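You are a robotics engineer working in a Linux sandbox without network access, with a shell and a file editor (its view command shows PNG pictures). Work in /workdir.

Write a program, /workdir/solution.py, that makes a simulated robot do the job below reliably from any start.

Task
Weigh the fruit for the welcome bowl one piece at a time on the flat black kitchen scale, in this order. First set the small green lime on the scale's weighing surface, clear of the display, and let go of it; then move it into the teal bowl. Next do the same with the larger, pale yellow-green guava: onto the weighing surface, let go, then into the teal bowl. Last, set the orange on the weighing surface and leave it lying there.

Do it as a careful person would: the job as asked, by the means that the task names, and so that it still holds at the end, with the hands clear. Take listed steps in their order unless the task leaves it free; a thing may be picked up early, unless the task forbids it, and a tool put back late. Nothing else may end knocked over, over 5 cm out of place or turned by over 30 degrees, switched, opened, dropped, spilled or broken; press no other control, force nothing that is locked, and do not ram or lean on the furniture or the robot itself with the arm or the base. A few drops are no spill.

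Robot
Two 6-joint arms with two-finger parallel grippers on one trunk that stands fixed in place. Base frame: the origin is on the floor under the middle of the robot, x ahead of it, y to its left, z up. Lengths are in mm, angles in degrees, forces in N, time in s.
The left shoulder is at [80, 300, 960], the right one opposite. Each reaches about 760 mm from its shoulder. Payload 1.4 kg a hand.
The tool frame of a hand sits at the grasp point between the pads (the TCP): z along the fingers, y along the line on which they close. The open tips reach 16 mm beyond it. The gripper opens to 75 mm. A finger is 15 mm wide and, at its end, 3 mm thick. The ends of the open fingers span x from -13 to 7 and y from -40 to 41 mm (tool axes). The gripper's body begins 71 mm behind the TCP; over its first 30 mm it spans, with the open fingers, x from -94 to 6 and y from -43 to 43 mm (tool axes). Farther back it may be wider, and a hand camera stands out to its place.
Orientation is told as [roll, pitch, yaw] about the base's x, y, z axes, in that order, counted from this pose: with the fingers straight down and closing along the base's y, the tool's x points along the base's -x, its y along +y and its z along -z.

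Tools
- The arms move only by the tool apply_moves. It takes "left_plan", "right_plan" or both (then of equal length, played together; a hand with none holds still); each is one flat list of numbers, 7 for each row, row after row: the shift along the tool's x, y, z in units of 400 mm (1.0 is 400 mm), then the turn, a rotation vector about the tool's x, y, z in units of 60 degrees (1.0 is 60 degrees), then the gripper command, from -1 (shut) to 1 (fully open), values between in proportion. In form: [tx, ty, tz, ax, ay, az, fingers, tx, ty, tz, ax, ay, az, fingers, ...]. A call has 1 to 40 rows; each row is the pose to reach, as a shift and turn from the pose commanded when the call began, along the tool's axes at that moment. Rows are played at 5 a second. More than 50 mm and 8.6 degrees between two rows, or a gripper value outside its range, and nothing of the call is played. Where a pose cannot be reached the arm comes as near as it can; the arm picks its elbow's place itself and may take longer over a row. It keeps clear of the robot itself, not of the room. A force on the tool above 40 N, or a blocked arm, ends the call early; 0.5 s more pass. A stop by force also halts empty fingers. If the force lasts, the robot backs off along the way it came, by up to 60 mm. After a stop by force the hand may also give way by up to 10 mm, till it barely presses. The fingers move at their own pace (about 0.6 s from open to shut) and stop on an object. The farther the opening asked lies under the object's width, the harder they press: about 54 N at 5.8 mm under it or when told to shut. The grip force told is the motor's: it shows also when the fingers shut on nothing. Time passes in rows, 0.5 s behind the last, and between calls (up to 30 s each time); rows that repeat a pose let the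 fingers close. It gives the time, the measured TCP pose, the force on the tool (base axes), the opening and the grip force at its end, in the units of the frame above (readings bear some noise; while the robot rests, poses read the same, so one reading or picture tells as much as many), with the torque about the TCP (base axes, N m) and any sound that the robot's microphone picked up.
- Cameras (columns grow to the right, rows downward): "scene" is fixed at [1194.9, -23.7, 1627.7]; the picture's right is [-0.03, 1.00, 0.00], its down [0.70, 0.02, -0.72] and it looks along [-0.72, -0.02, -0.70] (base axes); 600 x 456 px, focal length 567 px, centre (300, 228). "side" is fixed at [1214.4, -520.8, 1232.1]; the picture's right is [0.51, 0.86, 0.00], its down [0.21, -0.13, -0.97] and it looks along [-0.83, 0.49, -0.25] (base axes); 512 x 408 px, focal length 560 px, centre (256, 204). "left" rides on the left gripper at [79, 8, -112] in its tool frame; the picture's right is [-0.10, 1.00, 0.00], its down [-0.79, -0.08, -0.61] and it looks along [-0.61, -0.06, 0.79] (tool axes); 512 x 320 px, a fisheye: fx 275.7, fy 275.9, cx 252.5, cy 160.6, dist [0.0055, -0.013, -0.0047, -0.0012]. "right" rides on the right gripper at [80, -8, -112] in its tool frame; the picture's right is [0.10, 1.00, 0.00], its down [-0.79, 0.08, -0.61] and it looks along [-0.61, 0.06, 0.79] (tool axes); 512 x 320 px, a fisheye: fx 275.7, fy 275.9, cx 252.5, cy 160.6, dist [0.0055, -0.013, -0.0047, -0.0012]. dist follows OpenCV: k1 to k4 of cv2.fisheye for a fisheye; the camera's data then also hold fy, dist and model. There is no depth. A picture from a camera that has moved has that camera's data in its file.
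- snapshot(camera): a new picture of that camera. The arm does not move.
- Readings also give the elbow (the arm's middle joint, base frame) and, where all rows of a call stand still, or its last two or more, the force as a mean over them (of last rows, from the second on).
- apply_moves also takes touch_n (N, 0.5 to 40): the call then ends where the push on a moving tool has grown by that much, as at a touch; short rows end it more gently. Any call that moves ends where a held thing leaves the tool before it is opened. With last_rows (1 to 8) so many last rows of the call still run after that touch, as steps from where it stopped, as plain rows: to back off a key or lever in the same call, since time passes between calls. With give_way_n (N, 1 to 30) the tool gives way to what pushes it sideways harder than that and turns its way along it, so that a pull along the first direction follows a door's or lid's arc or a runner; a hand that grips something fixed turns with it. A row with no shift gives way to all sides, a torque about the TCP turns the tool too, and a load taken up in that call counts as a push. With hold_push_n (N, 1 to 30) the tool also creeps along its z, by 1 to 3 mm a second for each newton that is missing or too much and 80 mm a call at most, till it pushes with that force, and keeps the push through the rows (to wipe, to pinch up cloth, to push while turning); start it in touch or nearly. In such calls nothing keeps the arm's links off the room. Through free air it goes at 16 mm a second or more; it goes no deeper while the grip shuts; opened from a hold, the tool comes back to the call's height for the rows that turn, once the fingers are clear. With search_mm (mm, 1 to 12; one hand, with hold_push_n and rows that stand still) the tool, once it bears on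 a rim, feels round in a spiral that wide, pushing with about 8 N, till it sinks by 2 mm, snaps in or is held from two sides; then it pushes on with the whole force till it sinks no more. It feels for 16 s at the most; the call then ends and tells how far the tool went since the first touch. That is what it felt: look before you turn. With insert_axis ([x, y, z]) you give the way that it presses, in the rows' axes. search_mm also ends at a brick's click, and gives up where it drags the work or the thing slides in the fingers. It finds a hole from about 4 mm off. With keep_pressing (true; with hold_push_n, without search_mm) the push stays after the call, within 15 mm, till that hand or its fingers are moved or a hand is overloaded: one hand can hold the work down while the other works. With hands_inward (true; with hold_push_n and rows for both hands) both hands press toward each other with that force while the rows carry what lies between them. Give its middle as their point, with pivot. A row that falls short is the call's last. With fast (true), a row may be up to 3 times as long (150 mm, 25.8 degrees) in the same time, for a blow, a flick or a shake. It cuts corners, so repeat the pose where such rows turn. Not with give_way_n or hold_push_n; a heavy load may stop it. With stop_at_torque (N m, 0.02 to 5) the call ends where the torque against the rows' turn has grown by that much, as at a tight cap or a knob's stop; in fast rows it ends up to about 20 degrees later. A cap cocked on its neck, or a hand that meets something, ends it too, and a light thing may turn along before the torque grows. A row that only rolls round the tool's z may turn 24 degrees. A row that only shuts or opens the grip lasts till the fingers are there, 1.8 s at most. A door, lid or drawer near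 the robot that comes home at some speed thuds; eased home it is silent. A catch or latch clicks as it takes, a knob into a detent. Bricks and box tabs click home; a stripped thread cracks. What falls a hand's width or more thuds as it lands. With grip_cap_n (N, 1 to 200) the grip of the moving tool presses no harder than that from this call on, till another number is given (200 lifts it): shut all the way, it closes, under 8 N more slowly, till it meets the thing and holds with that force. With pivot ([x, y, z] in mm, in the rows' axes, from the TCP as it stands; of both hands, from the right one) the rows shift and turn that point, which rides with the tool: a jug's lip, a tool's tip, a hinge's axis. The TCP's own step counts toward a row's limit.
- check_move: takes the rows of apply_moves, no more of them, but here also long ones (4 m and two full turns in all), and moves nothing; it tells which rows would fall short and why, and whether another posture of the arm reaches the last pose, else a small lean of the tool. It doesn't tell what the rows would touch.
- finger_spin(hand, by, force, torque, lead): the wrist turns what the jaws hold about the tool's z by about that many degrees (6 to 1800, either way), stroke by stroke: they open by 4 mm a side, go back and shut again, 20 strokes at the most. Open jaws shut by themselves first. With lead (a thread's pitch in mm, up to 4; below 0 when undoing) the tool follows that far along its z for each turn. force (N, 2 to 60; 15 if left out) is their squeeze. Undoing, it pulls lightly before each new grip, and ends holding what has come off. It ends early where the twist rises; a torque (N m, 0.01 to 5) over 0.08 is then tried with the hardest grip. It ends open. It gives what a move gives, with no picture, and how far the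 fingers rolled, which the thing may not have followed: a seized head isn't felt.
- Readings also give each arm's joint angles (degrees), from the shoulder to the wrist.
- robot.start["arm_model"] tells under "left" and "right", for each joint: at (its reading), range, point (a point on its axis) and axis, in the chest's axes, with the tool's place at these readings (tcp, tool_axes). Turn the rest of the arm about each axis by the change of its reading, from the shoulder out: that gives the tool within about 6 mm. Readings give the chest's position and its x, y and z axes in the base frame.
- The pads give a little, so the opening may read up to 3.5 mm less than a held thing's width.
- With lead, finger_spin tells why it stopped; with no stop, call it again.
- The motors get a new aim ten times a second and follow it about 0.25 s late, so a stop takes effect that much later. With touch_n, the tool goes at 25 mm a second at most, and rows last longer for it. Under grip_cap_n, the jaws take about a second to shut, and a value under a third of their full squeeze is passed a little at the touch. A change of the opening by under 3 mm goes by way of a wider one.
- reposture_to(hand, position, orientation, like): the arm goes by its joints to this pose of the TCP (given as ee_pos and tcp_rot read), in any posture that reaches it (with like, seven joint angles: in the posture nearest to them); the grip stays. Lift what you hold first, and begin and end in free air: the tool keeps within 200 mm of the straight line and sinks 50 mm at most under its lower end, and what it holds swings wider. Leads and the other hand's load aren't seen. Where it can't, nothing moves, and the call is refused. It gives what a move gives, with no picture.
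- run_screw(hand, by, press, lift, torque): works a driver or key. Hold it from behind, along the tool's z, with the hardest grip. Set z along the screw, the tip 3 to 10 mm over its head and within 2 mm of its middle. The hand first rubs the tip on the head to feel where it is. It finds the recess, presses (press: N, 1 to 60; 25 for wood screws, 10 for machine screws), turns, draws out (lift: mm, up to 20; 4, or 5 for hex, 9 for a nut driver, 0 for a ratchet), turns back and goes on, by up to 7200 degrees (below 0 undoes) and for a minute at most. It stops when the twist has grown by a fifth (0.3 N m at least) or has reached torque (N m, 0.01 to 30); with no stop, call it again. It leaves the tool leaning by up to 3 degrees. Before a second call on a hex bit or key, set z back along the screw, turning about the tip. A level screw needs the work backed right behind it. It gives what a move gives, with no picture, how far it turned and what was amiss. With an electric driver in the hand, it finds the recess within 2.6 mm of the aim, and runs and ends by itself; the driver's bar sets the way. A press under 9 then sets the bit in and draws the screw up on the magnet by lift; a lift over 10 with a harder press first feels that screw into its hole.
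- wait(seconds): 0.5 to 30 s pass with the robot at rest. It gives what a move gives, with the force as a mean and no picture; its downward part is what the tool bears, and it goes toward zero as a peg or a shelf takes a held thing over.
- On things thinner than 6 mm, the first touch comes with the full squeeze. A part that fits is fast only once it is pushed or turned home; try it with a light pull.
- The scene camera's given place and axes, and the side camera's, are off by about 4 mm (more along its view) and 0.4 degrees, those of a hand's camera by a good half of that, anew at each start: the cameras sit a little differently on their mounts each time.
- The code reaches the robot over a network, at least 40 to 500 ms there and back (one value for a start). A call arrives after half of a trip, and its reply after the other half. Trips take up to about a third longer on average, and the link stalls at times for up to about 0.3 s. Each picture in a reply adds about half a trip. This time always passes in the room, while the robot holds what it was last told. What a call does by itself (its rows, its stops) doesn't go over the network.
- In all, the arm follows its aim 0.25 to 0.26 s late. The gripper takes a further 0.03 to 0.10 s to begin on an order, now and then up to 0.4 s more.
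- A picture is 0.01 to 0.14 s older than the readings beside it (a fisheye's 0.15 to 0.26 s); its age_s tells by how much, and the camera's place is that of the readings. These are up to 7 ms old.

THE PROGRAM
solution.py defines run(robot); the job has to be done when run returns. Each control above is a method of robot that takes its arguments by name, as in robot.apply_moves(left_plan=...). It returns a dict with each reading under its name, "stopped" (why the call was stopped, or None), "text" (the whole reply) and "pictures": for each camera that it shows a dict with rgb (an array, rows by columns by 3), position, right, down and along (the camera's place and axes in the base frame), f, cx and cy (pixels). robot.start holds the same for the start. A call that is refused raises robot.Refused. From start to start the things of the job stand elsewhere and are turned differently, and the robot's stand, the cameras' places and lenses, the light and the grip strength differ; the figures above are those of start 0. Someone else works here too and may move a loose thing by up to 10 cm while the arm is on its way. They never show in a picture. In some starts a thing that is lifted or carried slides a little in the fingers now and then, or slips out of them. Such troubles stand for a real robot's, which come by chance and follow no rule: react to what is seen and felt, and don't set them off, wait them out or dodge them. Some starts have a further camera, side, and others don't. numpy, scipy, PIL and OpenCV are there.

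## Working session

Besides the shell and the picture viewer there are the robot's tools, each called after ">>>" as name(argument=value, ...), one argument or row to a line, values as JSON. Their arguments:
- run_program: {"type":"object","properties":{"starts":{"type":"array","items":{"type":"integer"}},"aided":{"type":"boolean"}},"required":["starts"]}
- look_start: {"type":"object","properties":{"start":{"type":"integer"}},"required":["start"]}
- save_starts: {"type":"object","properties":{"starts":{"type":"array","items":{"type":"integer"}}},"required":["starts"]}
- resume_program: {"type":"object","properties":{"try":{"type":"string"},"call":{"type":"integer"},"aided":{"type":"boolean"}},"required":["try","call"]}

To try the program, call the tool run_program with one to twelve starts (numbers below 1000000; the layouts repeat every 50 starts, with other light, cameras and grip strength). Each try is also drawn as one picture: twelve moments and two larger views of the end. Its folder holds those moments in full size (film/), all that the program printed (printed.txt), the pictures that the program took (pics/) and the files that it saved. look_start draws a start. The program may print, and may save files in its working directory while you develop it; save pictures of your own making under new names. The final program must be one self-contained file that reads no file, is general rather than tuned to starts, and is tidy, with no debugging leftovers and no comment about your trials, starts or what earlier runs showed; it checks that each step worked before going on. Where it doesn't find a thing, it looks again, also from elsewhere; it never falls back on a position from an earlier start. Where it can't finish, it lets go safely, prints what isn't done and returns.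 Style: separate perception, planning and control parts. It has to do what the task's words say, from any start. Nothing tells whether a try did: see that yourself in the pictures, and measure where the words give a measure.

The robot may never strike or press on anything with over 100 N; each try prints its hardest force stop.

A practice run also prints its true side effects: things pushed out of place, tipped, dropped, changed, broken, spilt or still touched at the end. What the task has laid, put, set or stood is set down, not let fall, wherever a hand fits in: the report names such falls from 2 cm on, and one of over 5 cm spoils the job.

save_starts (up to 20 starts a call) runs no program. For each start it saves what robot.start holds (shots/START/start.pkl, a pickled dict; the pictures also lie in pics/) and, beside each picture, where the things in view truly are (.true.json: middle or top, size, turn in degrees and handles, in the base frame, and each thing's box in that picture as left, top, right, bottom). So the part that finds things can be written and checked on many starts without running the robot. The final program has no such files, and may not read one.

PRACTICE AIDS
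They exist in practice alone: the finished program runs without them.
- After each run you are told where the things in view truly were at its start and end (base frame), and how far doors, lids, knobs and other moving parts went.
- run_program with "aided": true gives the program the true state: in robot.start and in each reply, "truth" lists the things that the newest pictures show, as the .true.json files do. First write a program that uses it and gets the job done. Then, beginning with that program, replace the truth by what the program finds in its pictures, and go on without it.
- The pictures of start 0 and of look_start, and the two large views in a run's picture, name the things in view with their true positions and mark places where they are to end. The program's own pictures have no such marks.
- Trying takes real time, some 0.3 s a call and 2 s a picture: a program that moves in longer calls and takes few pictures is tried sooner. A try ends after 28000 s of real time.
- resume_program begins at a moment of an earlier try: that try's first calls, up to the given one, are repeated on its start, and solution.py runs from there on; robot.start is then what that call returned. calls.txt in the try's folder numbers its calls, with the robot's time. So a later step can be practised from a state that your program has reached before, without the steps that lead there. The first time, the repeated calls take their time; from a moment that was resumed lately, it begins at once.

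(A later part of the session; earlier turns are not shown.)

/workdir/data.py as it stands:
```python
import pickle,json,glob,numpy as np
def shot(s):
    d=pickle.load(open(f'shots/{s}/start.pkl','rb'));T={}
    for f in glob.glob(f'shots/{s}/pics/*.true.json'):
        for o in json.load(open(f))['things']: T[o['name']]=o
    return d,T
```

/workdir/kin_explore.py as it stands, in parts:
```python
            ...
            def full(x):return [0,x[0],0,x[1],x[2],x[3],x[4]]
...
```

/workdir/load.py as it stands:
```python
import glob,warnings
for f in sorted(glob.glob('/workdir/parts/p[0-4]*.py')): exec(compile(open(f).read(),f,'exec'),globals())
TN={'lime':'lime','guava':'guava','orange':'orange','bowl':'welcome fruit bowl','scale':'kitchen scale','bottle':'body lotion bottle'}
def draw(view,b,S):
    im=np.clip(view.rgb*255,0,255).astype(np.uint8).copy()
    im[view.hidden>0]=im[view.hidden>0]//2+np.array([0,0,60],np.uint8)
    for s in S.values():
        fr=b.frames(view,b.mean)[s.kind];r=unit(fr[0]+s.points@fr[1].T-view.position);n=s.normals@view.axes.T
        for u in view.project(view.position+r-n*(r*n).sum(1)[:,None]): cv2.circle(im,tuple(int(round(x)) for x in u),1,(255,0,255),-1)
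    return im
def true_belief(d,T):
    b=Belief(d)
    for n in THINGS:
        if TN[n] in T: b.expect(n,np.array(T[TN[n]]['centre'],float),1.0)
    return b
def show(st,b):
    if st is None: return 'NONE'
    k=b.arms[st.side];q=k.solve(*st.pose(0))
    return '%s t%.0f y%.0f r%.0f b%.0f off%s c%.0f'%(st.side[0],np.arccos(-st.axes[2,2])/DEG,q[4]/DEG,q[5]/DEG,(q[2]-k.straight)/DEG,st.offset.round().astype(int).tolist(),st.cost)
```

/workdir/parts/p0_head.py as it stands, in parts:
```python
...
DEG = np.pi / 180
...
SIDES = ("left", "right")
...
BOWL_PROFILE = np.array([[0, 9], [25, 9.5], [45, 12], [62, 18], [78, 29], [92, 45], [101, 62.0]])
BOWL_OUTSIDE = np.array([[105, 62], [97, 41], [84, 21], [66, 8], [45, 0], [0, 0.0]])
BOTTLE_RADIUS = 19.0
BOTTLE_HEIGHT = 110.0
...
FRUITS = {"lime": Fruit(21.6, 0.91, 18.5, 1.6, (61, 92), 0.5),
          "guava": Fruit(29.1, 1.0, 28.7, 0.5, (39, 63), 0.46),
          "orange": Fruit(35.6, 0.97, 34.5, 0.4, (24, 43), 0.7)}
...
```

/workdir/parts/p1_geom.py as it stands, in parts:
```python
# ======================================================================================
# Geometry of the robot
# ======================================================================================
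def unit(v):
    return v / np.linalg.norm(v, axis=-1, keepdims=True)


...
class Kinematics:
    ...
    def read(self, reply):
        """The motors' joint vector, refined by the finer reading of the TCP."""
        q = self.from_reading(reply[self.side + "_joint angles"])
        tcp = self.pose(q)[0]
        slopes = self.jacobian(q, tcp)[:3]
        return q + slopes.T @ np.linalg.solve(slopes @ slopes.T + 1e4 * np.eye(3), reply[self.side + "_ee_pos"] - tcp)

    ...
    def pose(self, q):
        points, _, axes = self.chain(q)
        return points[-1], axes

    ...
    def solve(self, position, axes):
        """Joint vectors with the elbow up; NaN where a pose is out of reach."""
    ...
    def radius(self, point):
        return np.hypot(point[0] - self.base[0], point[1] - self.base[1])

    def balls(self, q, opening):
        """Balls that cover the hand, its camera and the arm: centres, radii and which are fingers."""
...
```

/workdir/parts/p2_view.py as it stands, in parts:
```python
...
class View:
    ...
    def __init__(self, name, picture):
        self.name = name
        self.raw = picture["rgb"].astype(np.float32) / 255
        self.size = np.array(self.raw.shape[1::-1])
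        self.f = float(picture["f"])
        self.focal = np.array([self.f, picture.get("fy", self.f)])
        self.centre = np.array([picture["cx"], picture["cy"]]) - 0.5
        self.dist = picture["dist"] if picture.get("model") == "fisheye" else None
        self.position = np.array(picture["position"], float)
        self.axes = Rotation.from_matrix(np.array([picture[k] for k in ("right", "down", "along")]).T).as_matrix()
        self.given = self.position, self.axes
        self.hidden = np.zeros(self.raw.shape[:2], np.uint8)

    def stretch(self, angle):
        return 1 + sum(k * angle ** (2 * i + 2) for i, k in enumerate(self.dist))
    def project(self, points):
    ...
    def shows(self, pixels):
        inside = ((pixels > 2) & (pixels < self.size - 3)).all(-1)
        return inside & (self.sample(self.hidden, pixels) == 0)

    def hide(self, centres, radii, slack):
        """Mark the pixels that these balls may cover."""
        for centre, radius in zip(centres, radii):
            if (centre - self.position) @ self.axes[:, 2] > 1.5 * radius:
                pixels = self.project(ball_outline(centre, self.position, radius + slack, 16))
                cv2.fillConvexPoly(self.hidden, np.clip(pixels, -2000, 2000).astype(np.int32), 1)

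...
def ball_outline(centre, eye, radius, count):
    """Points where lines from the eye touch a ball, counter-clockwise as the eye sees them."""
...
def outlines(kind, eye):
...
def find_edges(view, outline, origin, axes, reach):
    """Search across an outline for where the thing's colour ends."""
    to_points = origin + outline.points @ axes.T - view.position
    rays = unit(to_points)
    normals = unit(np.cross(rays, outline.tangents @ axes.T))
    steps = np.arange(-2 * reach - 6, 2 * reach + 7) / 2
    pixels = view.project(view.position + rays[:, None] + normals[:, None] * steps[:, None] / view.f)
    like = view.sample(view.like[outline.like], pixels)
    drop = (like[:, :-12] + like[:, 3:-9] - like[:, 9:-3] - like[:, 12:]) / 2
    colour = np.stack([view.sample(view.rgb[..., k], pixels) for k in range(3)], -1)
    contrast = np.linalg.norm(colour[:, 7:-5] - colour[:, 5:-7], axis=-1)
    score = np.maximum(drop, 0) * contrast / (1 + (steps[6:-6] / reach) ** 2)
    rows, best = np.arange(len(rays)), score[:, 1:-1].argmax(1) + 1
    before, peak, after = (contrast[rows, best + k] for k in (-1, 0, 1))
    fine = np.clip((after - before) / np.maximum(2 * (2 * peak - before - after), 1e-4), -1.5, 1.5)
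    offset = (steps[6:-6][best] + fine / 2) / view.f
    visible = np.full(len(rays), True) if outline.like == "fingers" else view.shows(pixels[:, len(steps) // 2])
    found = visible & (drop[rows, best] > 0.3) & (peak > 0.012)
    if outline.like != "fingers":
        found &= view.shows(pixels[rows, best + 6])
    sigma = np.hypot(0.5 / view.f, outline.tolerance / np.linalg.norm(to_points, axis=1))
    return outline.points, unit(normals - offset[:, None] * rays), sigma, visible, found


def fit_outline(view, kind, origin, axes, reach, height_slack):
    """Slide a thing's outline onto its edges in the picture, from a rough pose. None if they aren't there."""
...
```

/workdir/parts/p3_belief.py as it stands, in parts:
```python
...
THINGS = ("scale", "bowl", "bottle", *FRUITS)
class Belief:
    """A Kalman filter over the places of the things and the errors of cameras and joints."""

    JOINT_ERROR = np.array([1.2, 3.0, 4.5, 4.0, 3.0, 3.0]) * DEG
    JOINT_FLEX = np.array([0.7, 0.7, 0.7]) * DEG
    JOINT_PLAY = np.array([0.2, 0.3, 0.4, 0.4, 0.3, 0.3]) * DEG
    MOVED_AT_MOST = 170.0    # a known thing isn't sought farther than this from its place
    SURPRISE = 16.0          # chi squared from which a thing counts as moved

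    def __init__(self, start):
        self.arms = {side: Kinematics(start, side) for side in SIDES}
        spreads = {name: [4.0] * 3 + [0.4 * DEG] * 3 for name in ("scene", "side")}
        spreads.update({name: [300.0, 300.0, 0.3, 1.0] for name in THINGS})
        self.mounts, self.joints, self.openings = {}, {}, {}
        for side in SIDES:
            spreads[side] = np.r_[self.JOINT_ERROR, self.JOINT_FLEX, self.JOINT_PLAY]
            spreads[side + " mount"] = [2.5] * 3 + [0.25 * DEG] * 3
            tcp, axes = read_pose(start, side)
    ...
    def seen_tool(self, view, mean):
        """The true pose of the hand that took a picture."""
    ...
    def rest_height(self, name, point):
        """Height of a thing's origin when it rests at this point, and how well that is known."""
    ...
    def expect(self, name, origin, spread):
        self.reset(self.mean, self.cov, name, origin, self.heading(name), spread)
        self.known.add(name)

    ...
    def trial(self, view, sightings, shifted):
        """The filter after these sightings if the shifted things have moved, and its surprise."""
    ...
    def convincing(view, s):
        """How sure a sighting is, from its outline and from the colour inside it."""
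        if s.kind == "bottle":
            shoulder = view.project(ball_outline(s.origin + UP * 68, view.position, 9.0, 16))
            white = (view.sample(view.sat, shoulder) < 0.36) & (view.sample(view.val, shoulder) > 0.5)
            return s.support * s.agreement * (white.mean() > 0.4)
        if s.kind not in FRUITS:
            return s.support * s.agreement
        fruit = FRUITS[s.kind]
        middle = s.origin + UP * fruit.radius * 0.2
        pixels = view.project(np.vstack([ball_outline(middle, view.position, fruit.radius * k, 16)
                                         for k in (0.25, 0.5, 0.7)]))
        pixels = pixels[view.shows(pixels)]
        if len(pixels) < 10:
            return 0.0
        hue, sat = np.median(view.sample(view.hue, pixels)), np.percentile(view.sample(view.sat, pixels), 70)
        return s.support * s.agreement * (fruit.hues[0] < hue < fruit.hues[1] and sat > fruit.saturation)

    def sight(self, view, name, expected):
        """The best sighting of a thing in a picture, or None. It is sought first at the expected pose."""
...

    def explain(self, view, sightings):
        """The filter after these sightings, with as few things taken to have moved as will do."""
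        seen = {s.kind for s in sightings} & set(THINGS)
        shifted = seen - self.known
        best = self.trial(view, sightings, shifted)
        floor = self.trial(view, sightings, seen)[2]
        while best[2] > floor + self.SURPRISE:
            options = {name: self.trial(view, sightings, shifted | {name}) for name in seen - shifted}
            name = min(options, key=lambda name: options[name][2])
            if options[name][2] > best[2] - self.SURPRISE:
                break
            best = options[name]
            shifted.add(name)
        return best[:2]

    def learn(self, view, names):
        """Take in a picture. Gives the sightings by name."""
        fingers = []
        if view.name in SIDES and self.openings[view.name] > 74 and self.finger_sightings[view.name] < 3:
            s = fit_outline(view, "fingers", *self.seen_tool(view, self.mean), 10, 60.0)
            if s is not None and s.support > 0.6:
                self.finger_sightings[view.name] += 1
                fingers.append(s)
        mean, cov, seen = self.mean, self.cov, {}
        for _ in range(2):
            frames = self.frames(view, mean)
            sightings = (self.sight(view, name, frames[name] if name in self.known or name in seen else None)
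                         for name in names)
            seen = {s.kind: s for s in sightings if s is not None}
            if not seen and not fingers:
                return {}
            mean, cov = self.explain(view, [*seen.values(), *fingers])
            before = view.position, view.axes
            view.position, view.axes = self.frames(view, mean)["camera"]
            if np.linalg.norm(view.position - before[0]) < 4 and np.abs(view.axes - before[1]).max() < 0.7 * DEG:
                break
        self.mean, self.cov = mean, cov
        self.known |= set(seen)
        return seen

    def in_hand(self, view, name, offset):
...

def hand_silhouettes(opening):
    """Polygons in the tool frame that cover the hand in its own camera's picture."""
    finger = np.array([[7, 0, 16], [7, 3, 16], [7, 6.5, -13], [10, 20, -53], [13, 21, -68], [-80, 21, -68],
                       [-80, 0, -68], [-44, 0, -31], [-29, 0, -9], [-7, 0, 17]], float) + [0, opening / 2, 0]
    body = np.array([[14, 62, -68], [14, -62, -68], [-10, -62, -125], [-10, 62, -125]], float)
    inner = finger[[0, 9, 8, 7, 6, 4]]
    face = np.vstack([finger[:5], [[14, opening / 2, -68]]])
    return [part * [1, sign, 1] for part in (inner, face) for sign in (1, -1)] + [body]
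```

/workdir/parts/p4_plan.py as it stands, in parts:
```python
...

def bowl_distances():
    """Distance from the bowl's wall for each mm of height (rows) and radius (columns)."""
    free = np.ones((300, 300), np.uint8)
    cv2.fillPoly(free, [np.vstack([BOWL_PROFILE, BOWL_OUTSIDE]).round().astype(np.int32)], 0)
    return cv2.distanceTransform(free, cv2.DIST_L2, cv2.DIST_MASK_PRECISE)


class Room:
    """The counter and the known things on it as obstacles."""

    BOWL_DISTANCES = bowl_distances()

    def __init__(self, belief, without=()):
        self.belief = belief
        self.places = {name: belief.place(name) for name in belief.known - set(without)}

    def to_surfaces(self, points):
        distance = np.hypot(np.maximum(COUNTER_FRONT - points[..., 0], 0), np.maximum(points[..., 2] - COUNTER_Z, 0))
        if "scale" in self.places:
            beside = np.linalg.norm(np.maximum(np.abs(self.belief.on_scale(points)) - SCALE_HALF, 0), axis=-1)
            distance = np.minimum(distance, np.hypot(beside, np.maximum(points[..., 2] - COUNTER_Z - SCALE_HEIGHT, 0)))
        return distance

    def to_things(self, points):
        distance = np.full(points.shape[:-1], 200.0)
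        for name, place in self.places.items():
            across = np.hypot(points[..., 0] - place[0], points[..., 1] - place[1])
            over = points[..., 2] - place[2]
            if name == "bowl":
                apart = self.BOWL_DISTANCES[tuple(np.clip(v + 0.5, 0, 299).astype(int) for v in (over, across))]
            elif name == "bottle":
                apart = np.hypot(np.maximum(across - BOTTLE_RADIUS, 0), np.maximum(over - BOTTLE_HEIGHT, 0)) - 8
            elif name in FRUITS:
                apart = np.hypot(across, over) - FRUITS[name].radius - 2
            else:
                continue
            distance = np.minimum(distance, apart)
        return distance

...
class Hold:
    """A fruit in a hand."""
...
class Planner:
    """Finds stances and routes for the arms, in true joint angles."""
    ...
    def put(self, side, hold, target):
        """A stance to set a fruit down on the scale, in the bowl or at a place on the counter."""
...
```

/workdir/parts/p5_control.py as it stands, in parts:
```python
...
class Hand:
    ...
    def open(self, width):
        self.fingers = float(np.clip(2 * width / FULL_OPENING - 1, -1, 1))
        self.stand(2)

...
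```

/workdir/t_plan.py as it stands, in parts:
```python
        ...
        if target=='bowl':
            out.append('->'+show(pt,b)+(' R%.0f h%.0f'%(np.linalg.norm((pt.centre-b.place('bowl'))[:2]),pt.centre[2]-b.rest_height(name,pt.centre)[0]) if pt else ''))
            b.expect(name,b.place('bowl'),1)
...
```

View /workdir/view/a.png

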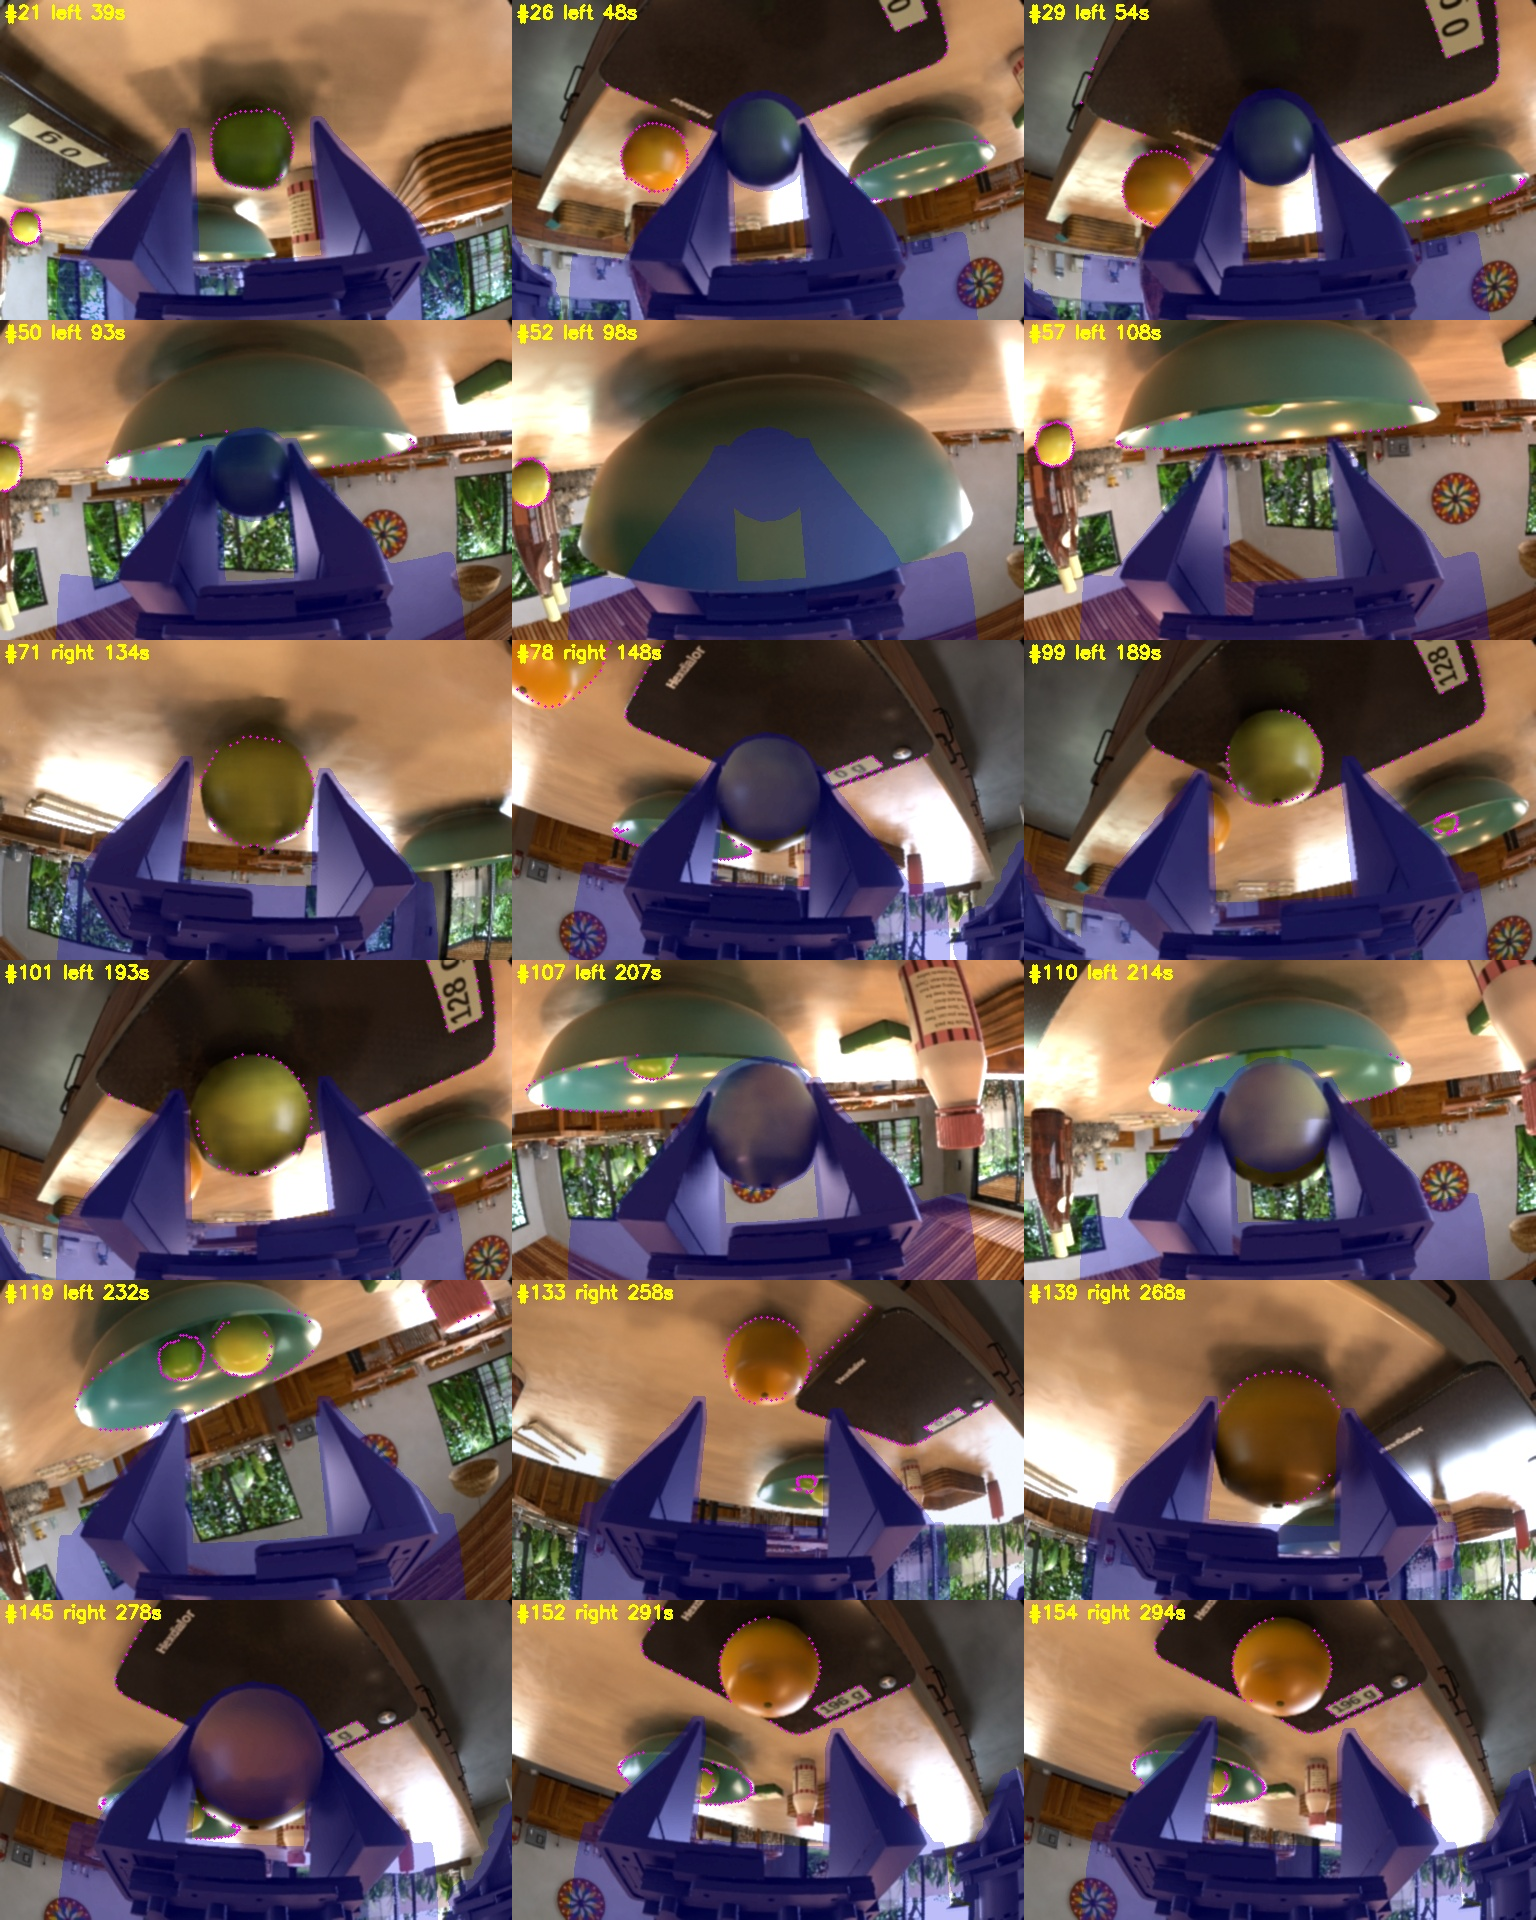

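```bash
cd /workdir && python - <<'E'
p='parts/p4_plan.py';s=open(p).read()
s=s.replace(s[s.index("def bowl_distances():"):s.index("class Room:")],'')
s=s.replace('''    BOWL_DISTANCES = bowl_distances()

''','')
old=s[s.index("        for name, place in self.places.items():\n            across"):s.index("        return distance\n\n    def to_all")]
s=s.replace(old,'''        for name, place in self.places.items():
            if name != "scale":
                distance = np.minimum(distance, distance_to(name, points - place) - self.DOUBT.get(name, 2.0))
''')
s=s.replace('''as obstacles."""

''','''as obstacles."""

    DOUBT = {"bottle": 8.0, "bowl": 0.0}

''')
open(p,'w').write(s)

p='parts/p1_geom.py';s=open(p).read()
s=s.replace("# Geometry of the robot","# Geometry of the robot and the things")
s+='''

def bowl_distances():
    """Distance from the bowl's wall for each mm of height (rows) and radius (columns)."""
    free = np.ones((300, 300), np.uint8)
    cv2.fillPoly(free, [np.vstack([BOWL_PROFILE, BOWL_OUTSIDE]).round().astype(np.int32)], 0)
    return cv2.distanceTransform(free, cv2.DIST_L2, cv2.DIST_MASK_PRECISE)


BOWL_DISTANCES = bowl_distances()


def distance_to(name, points):
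    """Distance from the bowl, the bottle or a fruit, for points counted from its origin."""
    across, over = np.hypot(points[..., 0], points[..., 1]), points[..., 2]
    if name == "bowl":
        return BOWL_DISTANCES[tuple(np.clip(v + 0.5, 0, 299).astype(int) for v in (over, across))]
    if name == "bottle":
        return np.hypot(np.maximum(across - BOTTLE_RADIUS, 0), np.maximum(over - BOTTLE_HEIGHT, 0))
    return np.hypot(across, over) - FRUITS[name].radius
'''
open(p,'w').write(s)

p='parts/p2_view.py';s=open(p).read()
s=s.replace('''        self.hidden = np.zeros(self.raw.shape[:2], np.uint8)
''','''        self.hidden = np.zeros(self.raw.shape[:2], np.uint8)
        self.screens = {}    # places of things that may stand before others
''')
s=s.replace('''    def hide(self, centres''','''    def screened(self, points, kind):
        """Which points of a thing lie behind other things."""
        toward = self.position - points
        distance = np.linalg.norm(toward, axis=-1, keepdims=True)
        lines = points + np.minimum(np.arange(14, 300, 3.0)[:, None, None] / distance, 1) * toward
        behind = np.full(len(points), False)
        for name, place in self.screens.items():
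            if name != kind:
                behind |= distance_to(name, lines - place).min(0) < 2
        return behind

    def hide(self, centres''')
s=s.replace('''    visible = np.full(len(rays), True) if outline.like == "fingers" else view.shows(pixels[:, len(steps) // 2])
    found = visible & (drop[rows, best] > 0.3) & (peak > 0.012)
    if outline.like != "fingers":
        found &= view.shows(pixels[rows, best + 6])
''','''    visible, found = np.full(len(rays), True), (drop[rows, best] > 0.3) & (peak > 0.012)
    if outline.like != "fingers":
        visible = view.shows(pixels[:, len(steps) // 2]) & ~view.screened(view.position + to_points, outline.like)
        found &= visible & view.shows(pixels[rows, best + 6])
''')
open(p,'w').write(s)

p='parts/p3_belief.py';s=open(p).read()
s=s.replace('''        pixels = view.project(np.vstack([ball_outline(middle, view.position, fruit.radius * k, 16)
                                         for k in (0.25, 0.5, 0.7)]))
        pixels = pixels[view.shows(pixels)]
''','''        points = np.vstack([ball_outline(middle, view.position, fruit.radius * k, 16) for k in (0.25, 0.5, 0.7)])
        pixels = view.project(points)
        pixels = pixels[view.shows(pixels) & ~view.screened(points, s.kind)]
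''')
old=s[s.index("    def explain(self, view, sightings):"):s.index("def hand_silhouettes")]
new='''    def explain(self, view, sightings):
        """The filter after these sightings and those that it took in. As few things as will do are taken
        to have moved, and only on good evidence."""
        seen = {s.kind for s in sightings} & set(THINGS)
        shifted = seen - self.known
        best = self.trial(view, sightings, shifted)
        floor = self.trial(view, sightings, seen)[2]
        while best[2] > floor + self.SURPRISE:
            options = {name: self.trial(view, sightings, shifted | {name}) for name in seen - shifted}
            name = min(options, key=lambda name: options[name][2])
            if options[name][2] > best[2] - self.SURPRISE:
                break
            if any(s.kind == name and s.support < self.SOLID_SUPPORT for s in sightings):
                rest = [s for s in sightings if s.kind != name]
                return self.explain(view, rest) if rest else (self.mean, self.cov, [])
            best = options[name]
            shifted.add(name)
        return best[0], best[1], sightings

    def learn(self, view, names):
        """Take in a picture. Gives the sightings by name."""
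        fingers = []
        if view.name in SIDES and self.openings[view.name] > 74 and self.finger_sightings[view.name] < 3:
            s = fit_outline(view, "fingers", *self.seen_tool(view, self.mean), 10, 60.0)
            if s is not None and s.support > 0.6:
                self.finger_sightings[view.name] += 1
                fingers.append(s)
        mean, cov, seen = self.mean, self.cov, {}
        for _ in range(2):
            frames, placed = self.frames(view, mean), (self.known | set(seen)) & set(names)
            view.screens = {name: frames[name][0] for name in placed - {"scale"}}
            sightings = [self.sight(view, name, frames[name] if name in placed else None) for name in names]
            sightings = [s for s in sightings if s is not None] + fingers
            if not sightings:
                return {}
            mean, cov, sightings = self.explain(view, sightings)
            seen = {s.kind: s for s in sightings if s.kind in THINGS}
            before = view.position, view.axes
            view.position, view.axes = self.frames(view, mean)["camera"]
            if np.linalg.norm(view.position - before[0]) < 4 and np.abs(view.axes - before[1]).max() < 0.7 * DEG:
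                break
        riders = {name: self.carrier(self.place(name)) for name in self.known & set(FRUITS) & set(names) - set(seen)}
        before, self.mean, self.cov = self.mean, mean, cov
        for name, carrier in riders.items():
            if carrier in seen:
                shift = self.place(carrier) - before[self.slots[carrier][:3]]
                if np.linalg.norm(shift) > 15:
                    self.expect(name, before[self.slots[name][:3]] + shift, 15.0)
        self.known |= set(seen)
        return seen

    def in_hand(self, view, name, offset):
        """A held fruit's middle in the tool frame, from how far its front edge has slid from the last known."""
        tcp, axes = self.seen_tool(view, self.mean)
        centre = tcp + axes @ offset
        forward = unit(np.cross(axes[:, 1], centre - view.position))
        outline = outlines(name, view.position - centre)[0]
        points, normals, _, _, found = find_edges(view, outline, centre, np.eye(3), 22)
        found &= points @ forward > 0.7 * FRUITS[name].radius
        slides = -((centre + points - view.position) * normals).sum(1)[found] / (normals[found] @ forward)
        if len(slides) < 5 or np.median(np.abs(slides - np.median(slides))) > 1.0 or abs(np.median(slides)) < 2.5:
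            return offset
        return offset + np.median(slides) * (forward @ axes) * [1, 0, 1]


'''
s=s.replace(old,new)
s=s.replace('''    SURPRISE = 16.0          # chi squared from which a thing counts as moved
''','''    SURPRISE = 16.0          # chi squared from which a thing counts as moved
    SOLID_SUPPORT = 0.45     # the share of its outline that must show for that
''')
open(p,'w').write(s)
E
cat > t_bind.py <<'E'
from load import *
from data import shot
import sys
np.set_printoptions(suppress=True,precision=1,linewidth=200)
for s in map(int,sys.argv[1:]):
    d,T=shot(s);b=true_belief(d,T);P=Planner(b)
    for name in ('lime','guava'):
        for off in ([-3,0,4.5 if name=='lime' else 0],[0,0,8],[2,0,9]):
            o=[]
            for side in SIDES:
                st=P.put(side,Hold(name,np.array(off,float),None),'bowl')
                if st is None: continue
                room=Room(b,[name]);q=b.arms[side].solve(*st.pose(0));c,r,f=b.arms[side].balls(q,st.opening)
                g1=room.to_surfaces(c)-r;g2=room.to_things(c)-r;tcp,R=st.pose(0)
                o.append((st.cost,show(st,b)+' R%.0f h%.0f'%(np.linalg.norm((st.centre-b.place('bowl'))[:2]),st.centre[2]-b.rest_height(name,st.centre)[0])+' surf %.0f %s thing %.0f %s'%(g1.min(),((c[g1.argmin()]-tcp)@R).round(),g2.min(),((c[g2.argmin()]-tcp)@R).round())+' rad %.0f'%b.arms[side].radius(b.place('bowl'))))
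            print(s,name,off,min(o)[1] if o else None)
        b.expect(name,b.place('bowl'),1)
E
python t_bind.py 0 3 5 8 25 31
```

```text
0 lime [-3, 0, 4.5] l t57 y0 r20 b12 off[-3, 0, 4] c72 R20 h10 surf 4 [  88.    9. -123.] thing 6 [ -8. -30. -86.] rad 716
0 lime [0, 0, 8] l t54 y0 r0 b23 off[0, 0, 8] c57 R34 h10 surf 8 [  88.    9. -123.] thing 4 [  3.  39. -44.] rad 716
0 lime [2, 0, 9] l t54 y0 r0 b22 off[2, 0, 9] c53 R34 h10 surf 10 [  88.    9. -123.] thing 6 [  3.  39. -44.] rad 716
0 guava [-3, 0, 0] l t51 y-1 r-1 b28 off[-3, 0, 0] c60 R60 h10 surf 32 [  88.    9. -123.] thing 7 [  4.  43. -28.] rad 716
0 guava [0, 0, 8] l t51 y-1 r-1 b31 off[0, 0, 8] c45 R60 h5 surf 34 [  88.    9. -123.] thing 7 [  4.  41. -14.] rad 716
0 guava [2, 0, 9] l t51 y-1 r-1 b31 off[2, 0, 9] c42 R60 h0 surf 32 [  88.    9. -123.] thing 6 [  4.  41. -14.] rad 716
3 lime [-3, 0, 4.5] None
3 lime [0, 0, 8] l t60 y2 r21 b18 off[0, 0, 8] c70 R45 h10 surf 16 [  88.    9. -123.] thing 4 [  3. -24. -69.] rad 727
3 lime [2, 0, 9] l t60 y-10 r14 b17 off[2, 0, 9] c65 R54 h10 surf 9 [  88.    9. -123.] thing 7 [  4.  36. -28.] rad 727
3 guava [-3, 0, 0] l t54 y-1 r-1 b28 off[-3, 0, 0] c66 R60 h10 surf 24 [  88.    9. -123.] thing 5 [  4.  43. -28.] rad 727
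3 guava [0, 0, 8] l t54 y-14 r-11 b25 off[0, 0, 8] c48 R60 h5 surf 26 [  88.    9. -123.] thing 7 [  4.  43. -28.] rad 727
3 guava [2, 0, 9] l t54 y-14 r-11 b24 off[2, 0, 9] c44 R60 h5 surf 28 [  88.    9. -123.] thing 9 [  4.  41. -14.] rad 727
5 lime [-3, 0, 4.5] None
5 lime [0, 0, 8] None
5 lime [2, 0, 9] None
5 guava [-3, 0, 0] r t57 y1 r1 b23 off[-3, 0, 0] c72 R60 h10 surf 16 [  88.   -9. -123.] thing 4 [  4. -43. -28.] rad 745
5 guava [0, 0, 8] r t57 y1 r1 b27 off[0, 0, 8] c54 R60 h5 surf 18 [  88.   -9. -123.] thing 5 [  4. -41. -14.] rad 745
5 guava [2, 0, 9] r t60 y16 r9 b30 off[2, 0, 9] c50 R60 h5 surf 12 [  88.   -9. -123.] thing 6 [  4.  43. -28.] rad 745
8 lime [-3, 0, 4.5] None
8 lime [0, 0, 8] r t60 y10 r-14 b16 off[0, 0, 8] c73 R54 h10 surf 14 [  88.   -9. -123.] thing 5 [  4. -36. -28.] rad 729
8 lime [2, 0, 9] r t60 y10 r-14 b15 off[2, 0, 9] c68 R54 h10 surf 15 [  88.   -9. -123.] thing 7 [  4. -36. -28.] rad 729
8 guava [-3, 0, 0] r t57 y15 r10 b27 off[-3, 0, 0] c65 R54 h10 surf 11 [  88.   -9. -123.] thing 4 [  4.  43. -28.] rad 729
8 guava [0, 0, 8] r t54 y14 r11 b23 off[0, 0, 8] c49 R60 h5 surf 26 [  88.   -9. -123.] thing 7 [  4.  43. -28.] rad 729
8 guava [2, 0, 9] r t57 y15 r10 b33 off[2, 0, 9] c45 R60 h5 surf 20 [  88.   -9. -123.] thing 8 [  4.  43. -28.] rad 729
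25 lime [-3, 0, 4.5] None
25 lime [0, 0, 8] None
25 lime [2, 0, 9] None
25 guava [-3, 0, 0] r t57 y1 r1 b28 off[-3, 0, 0] c70 R60 h10 surf 16 [  88.   -9. -123.] thing 4 [  4. -43. -28.] rad 739
25 guava [0, 0, 8] r t57 y15 r10 b25 off[0, 0, 8] c51 R60 h5 surf 18 [  88.   -9. -123.] thing 6 [  4.  43. -28.] rad 739
25 guava [2, 0, 9] r t57 y15 r10 b24 off[2, 0, 9] c46 R60 h5 surf 20 [  88.   -9. -123.] thing 8 [  4.  43. -28.] rad 739
31 lime [-3, 0, 4.5] None
31 lime [0, 0, 8] None
31 lime [2, 0, 9] None
31 guava [-3, 0, 0] r t57 y1 r1 b27 off[-3, 0, 0] c70 R60 h10 surf 16 [  88.   -9. -123.] thing 4 [  4. -43. -28.] rad 740
31 guava [0, 0, 8] r t57 y1 r1 b31 off[0, 0, 8] c51 R60 h5 surf 18 [  88.   -9. -123.] thing 5 [  4. -41. -14.] rad 740
31 guava [2, 0, 9] r t57 y1 r1 b30 off[2, 0, 9] c48 R60 h5 surf 20 [  88.   -9. -123.] thing 7 [  4. -41. -14.] rad 740
```

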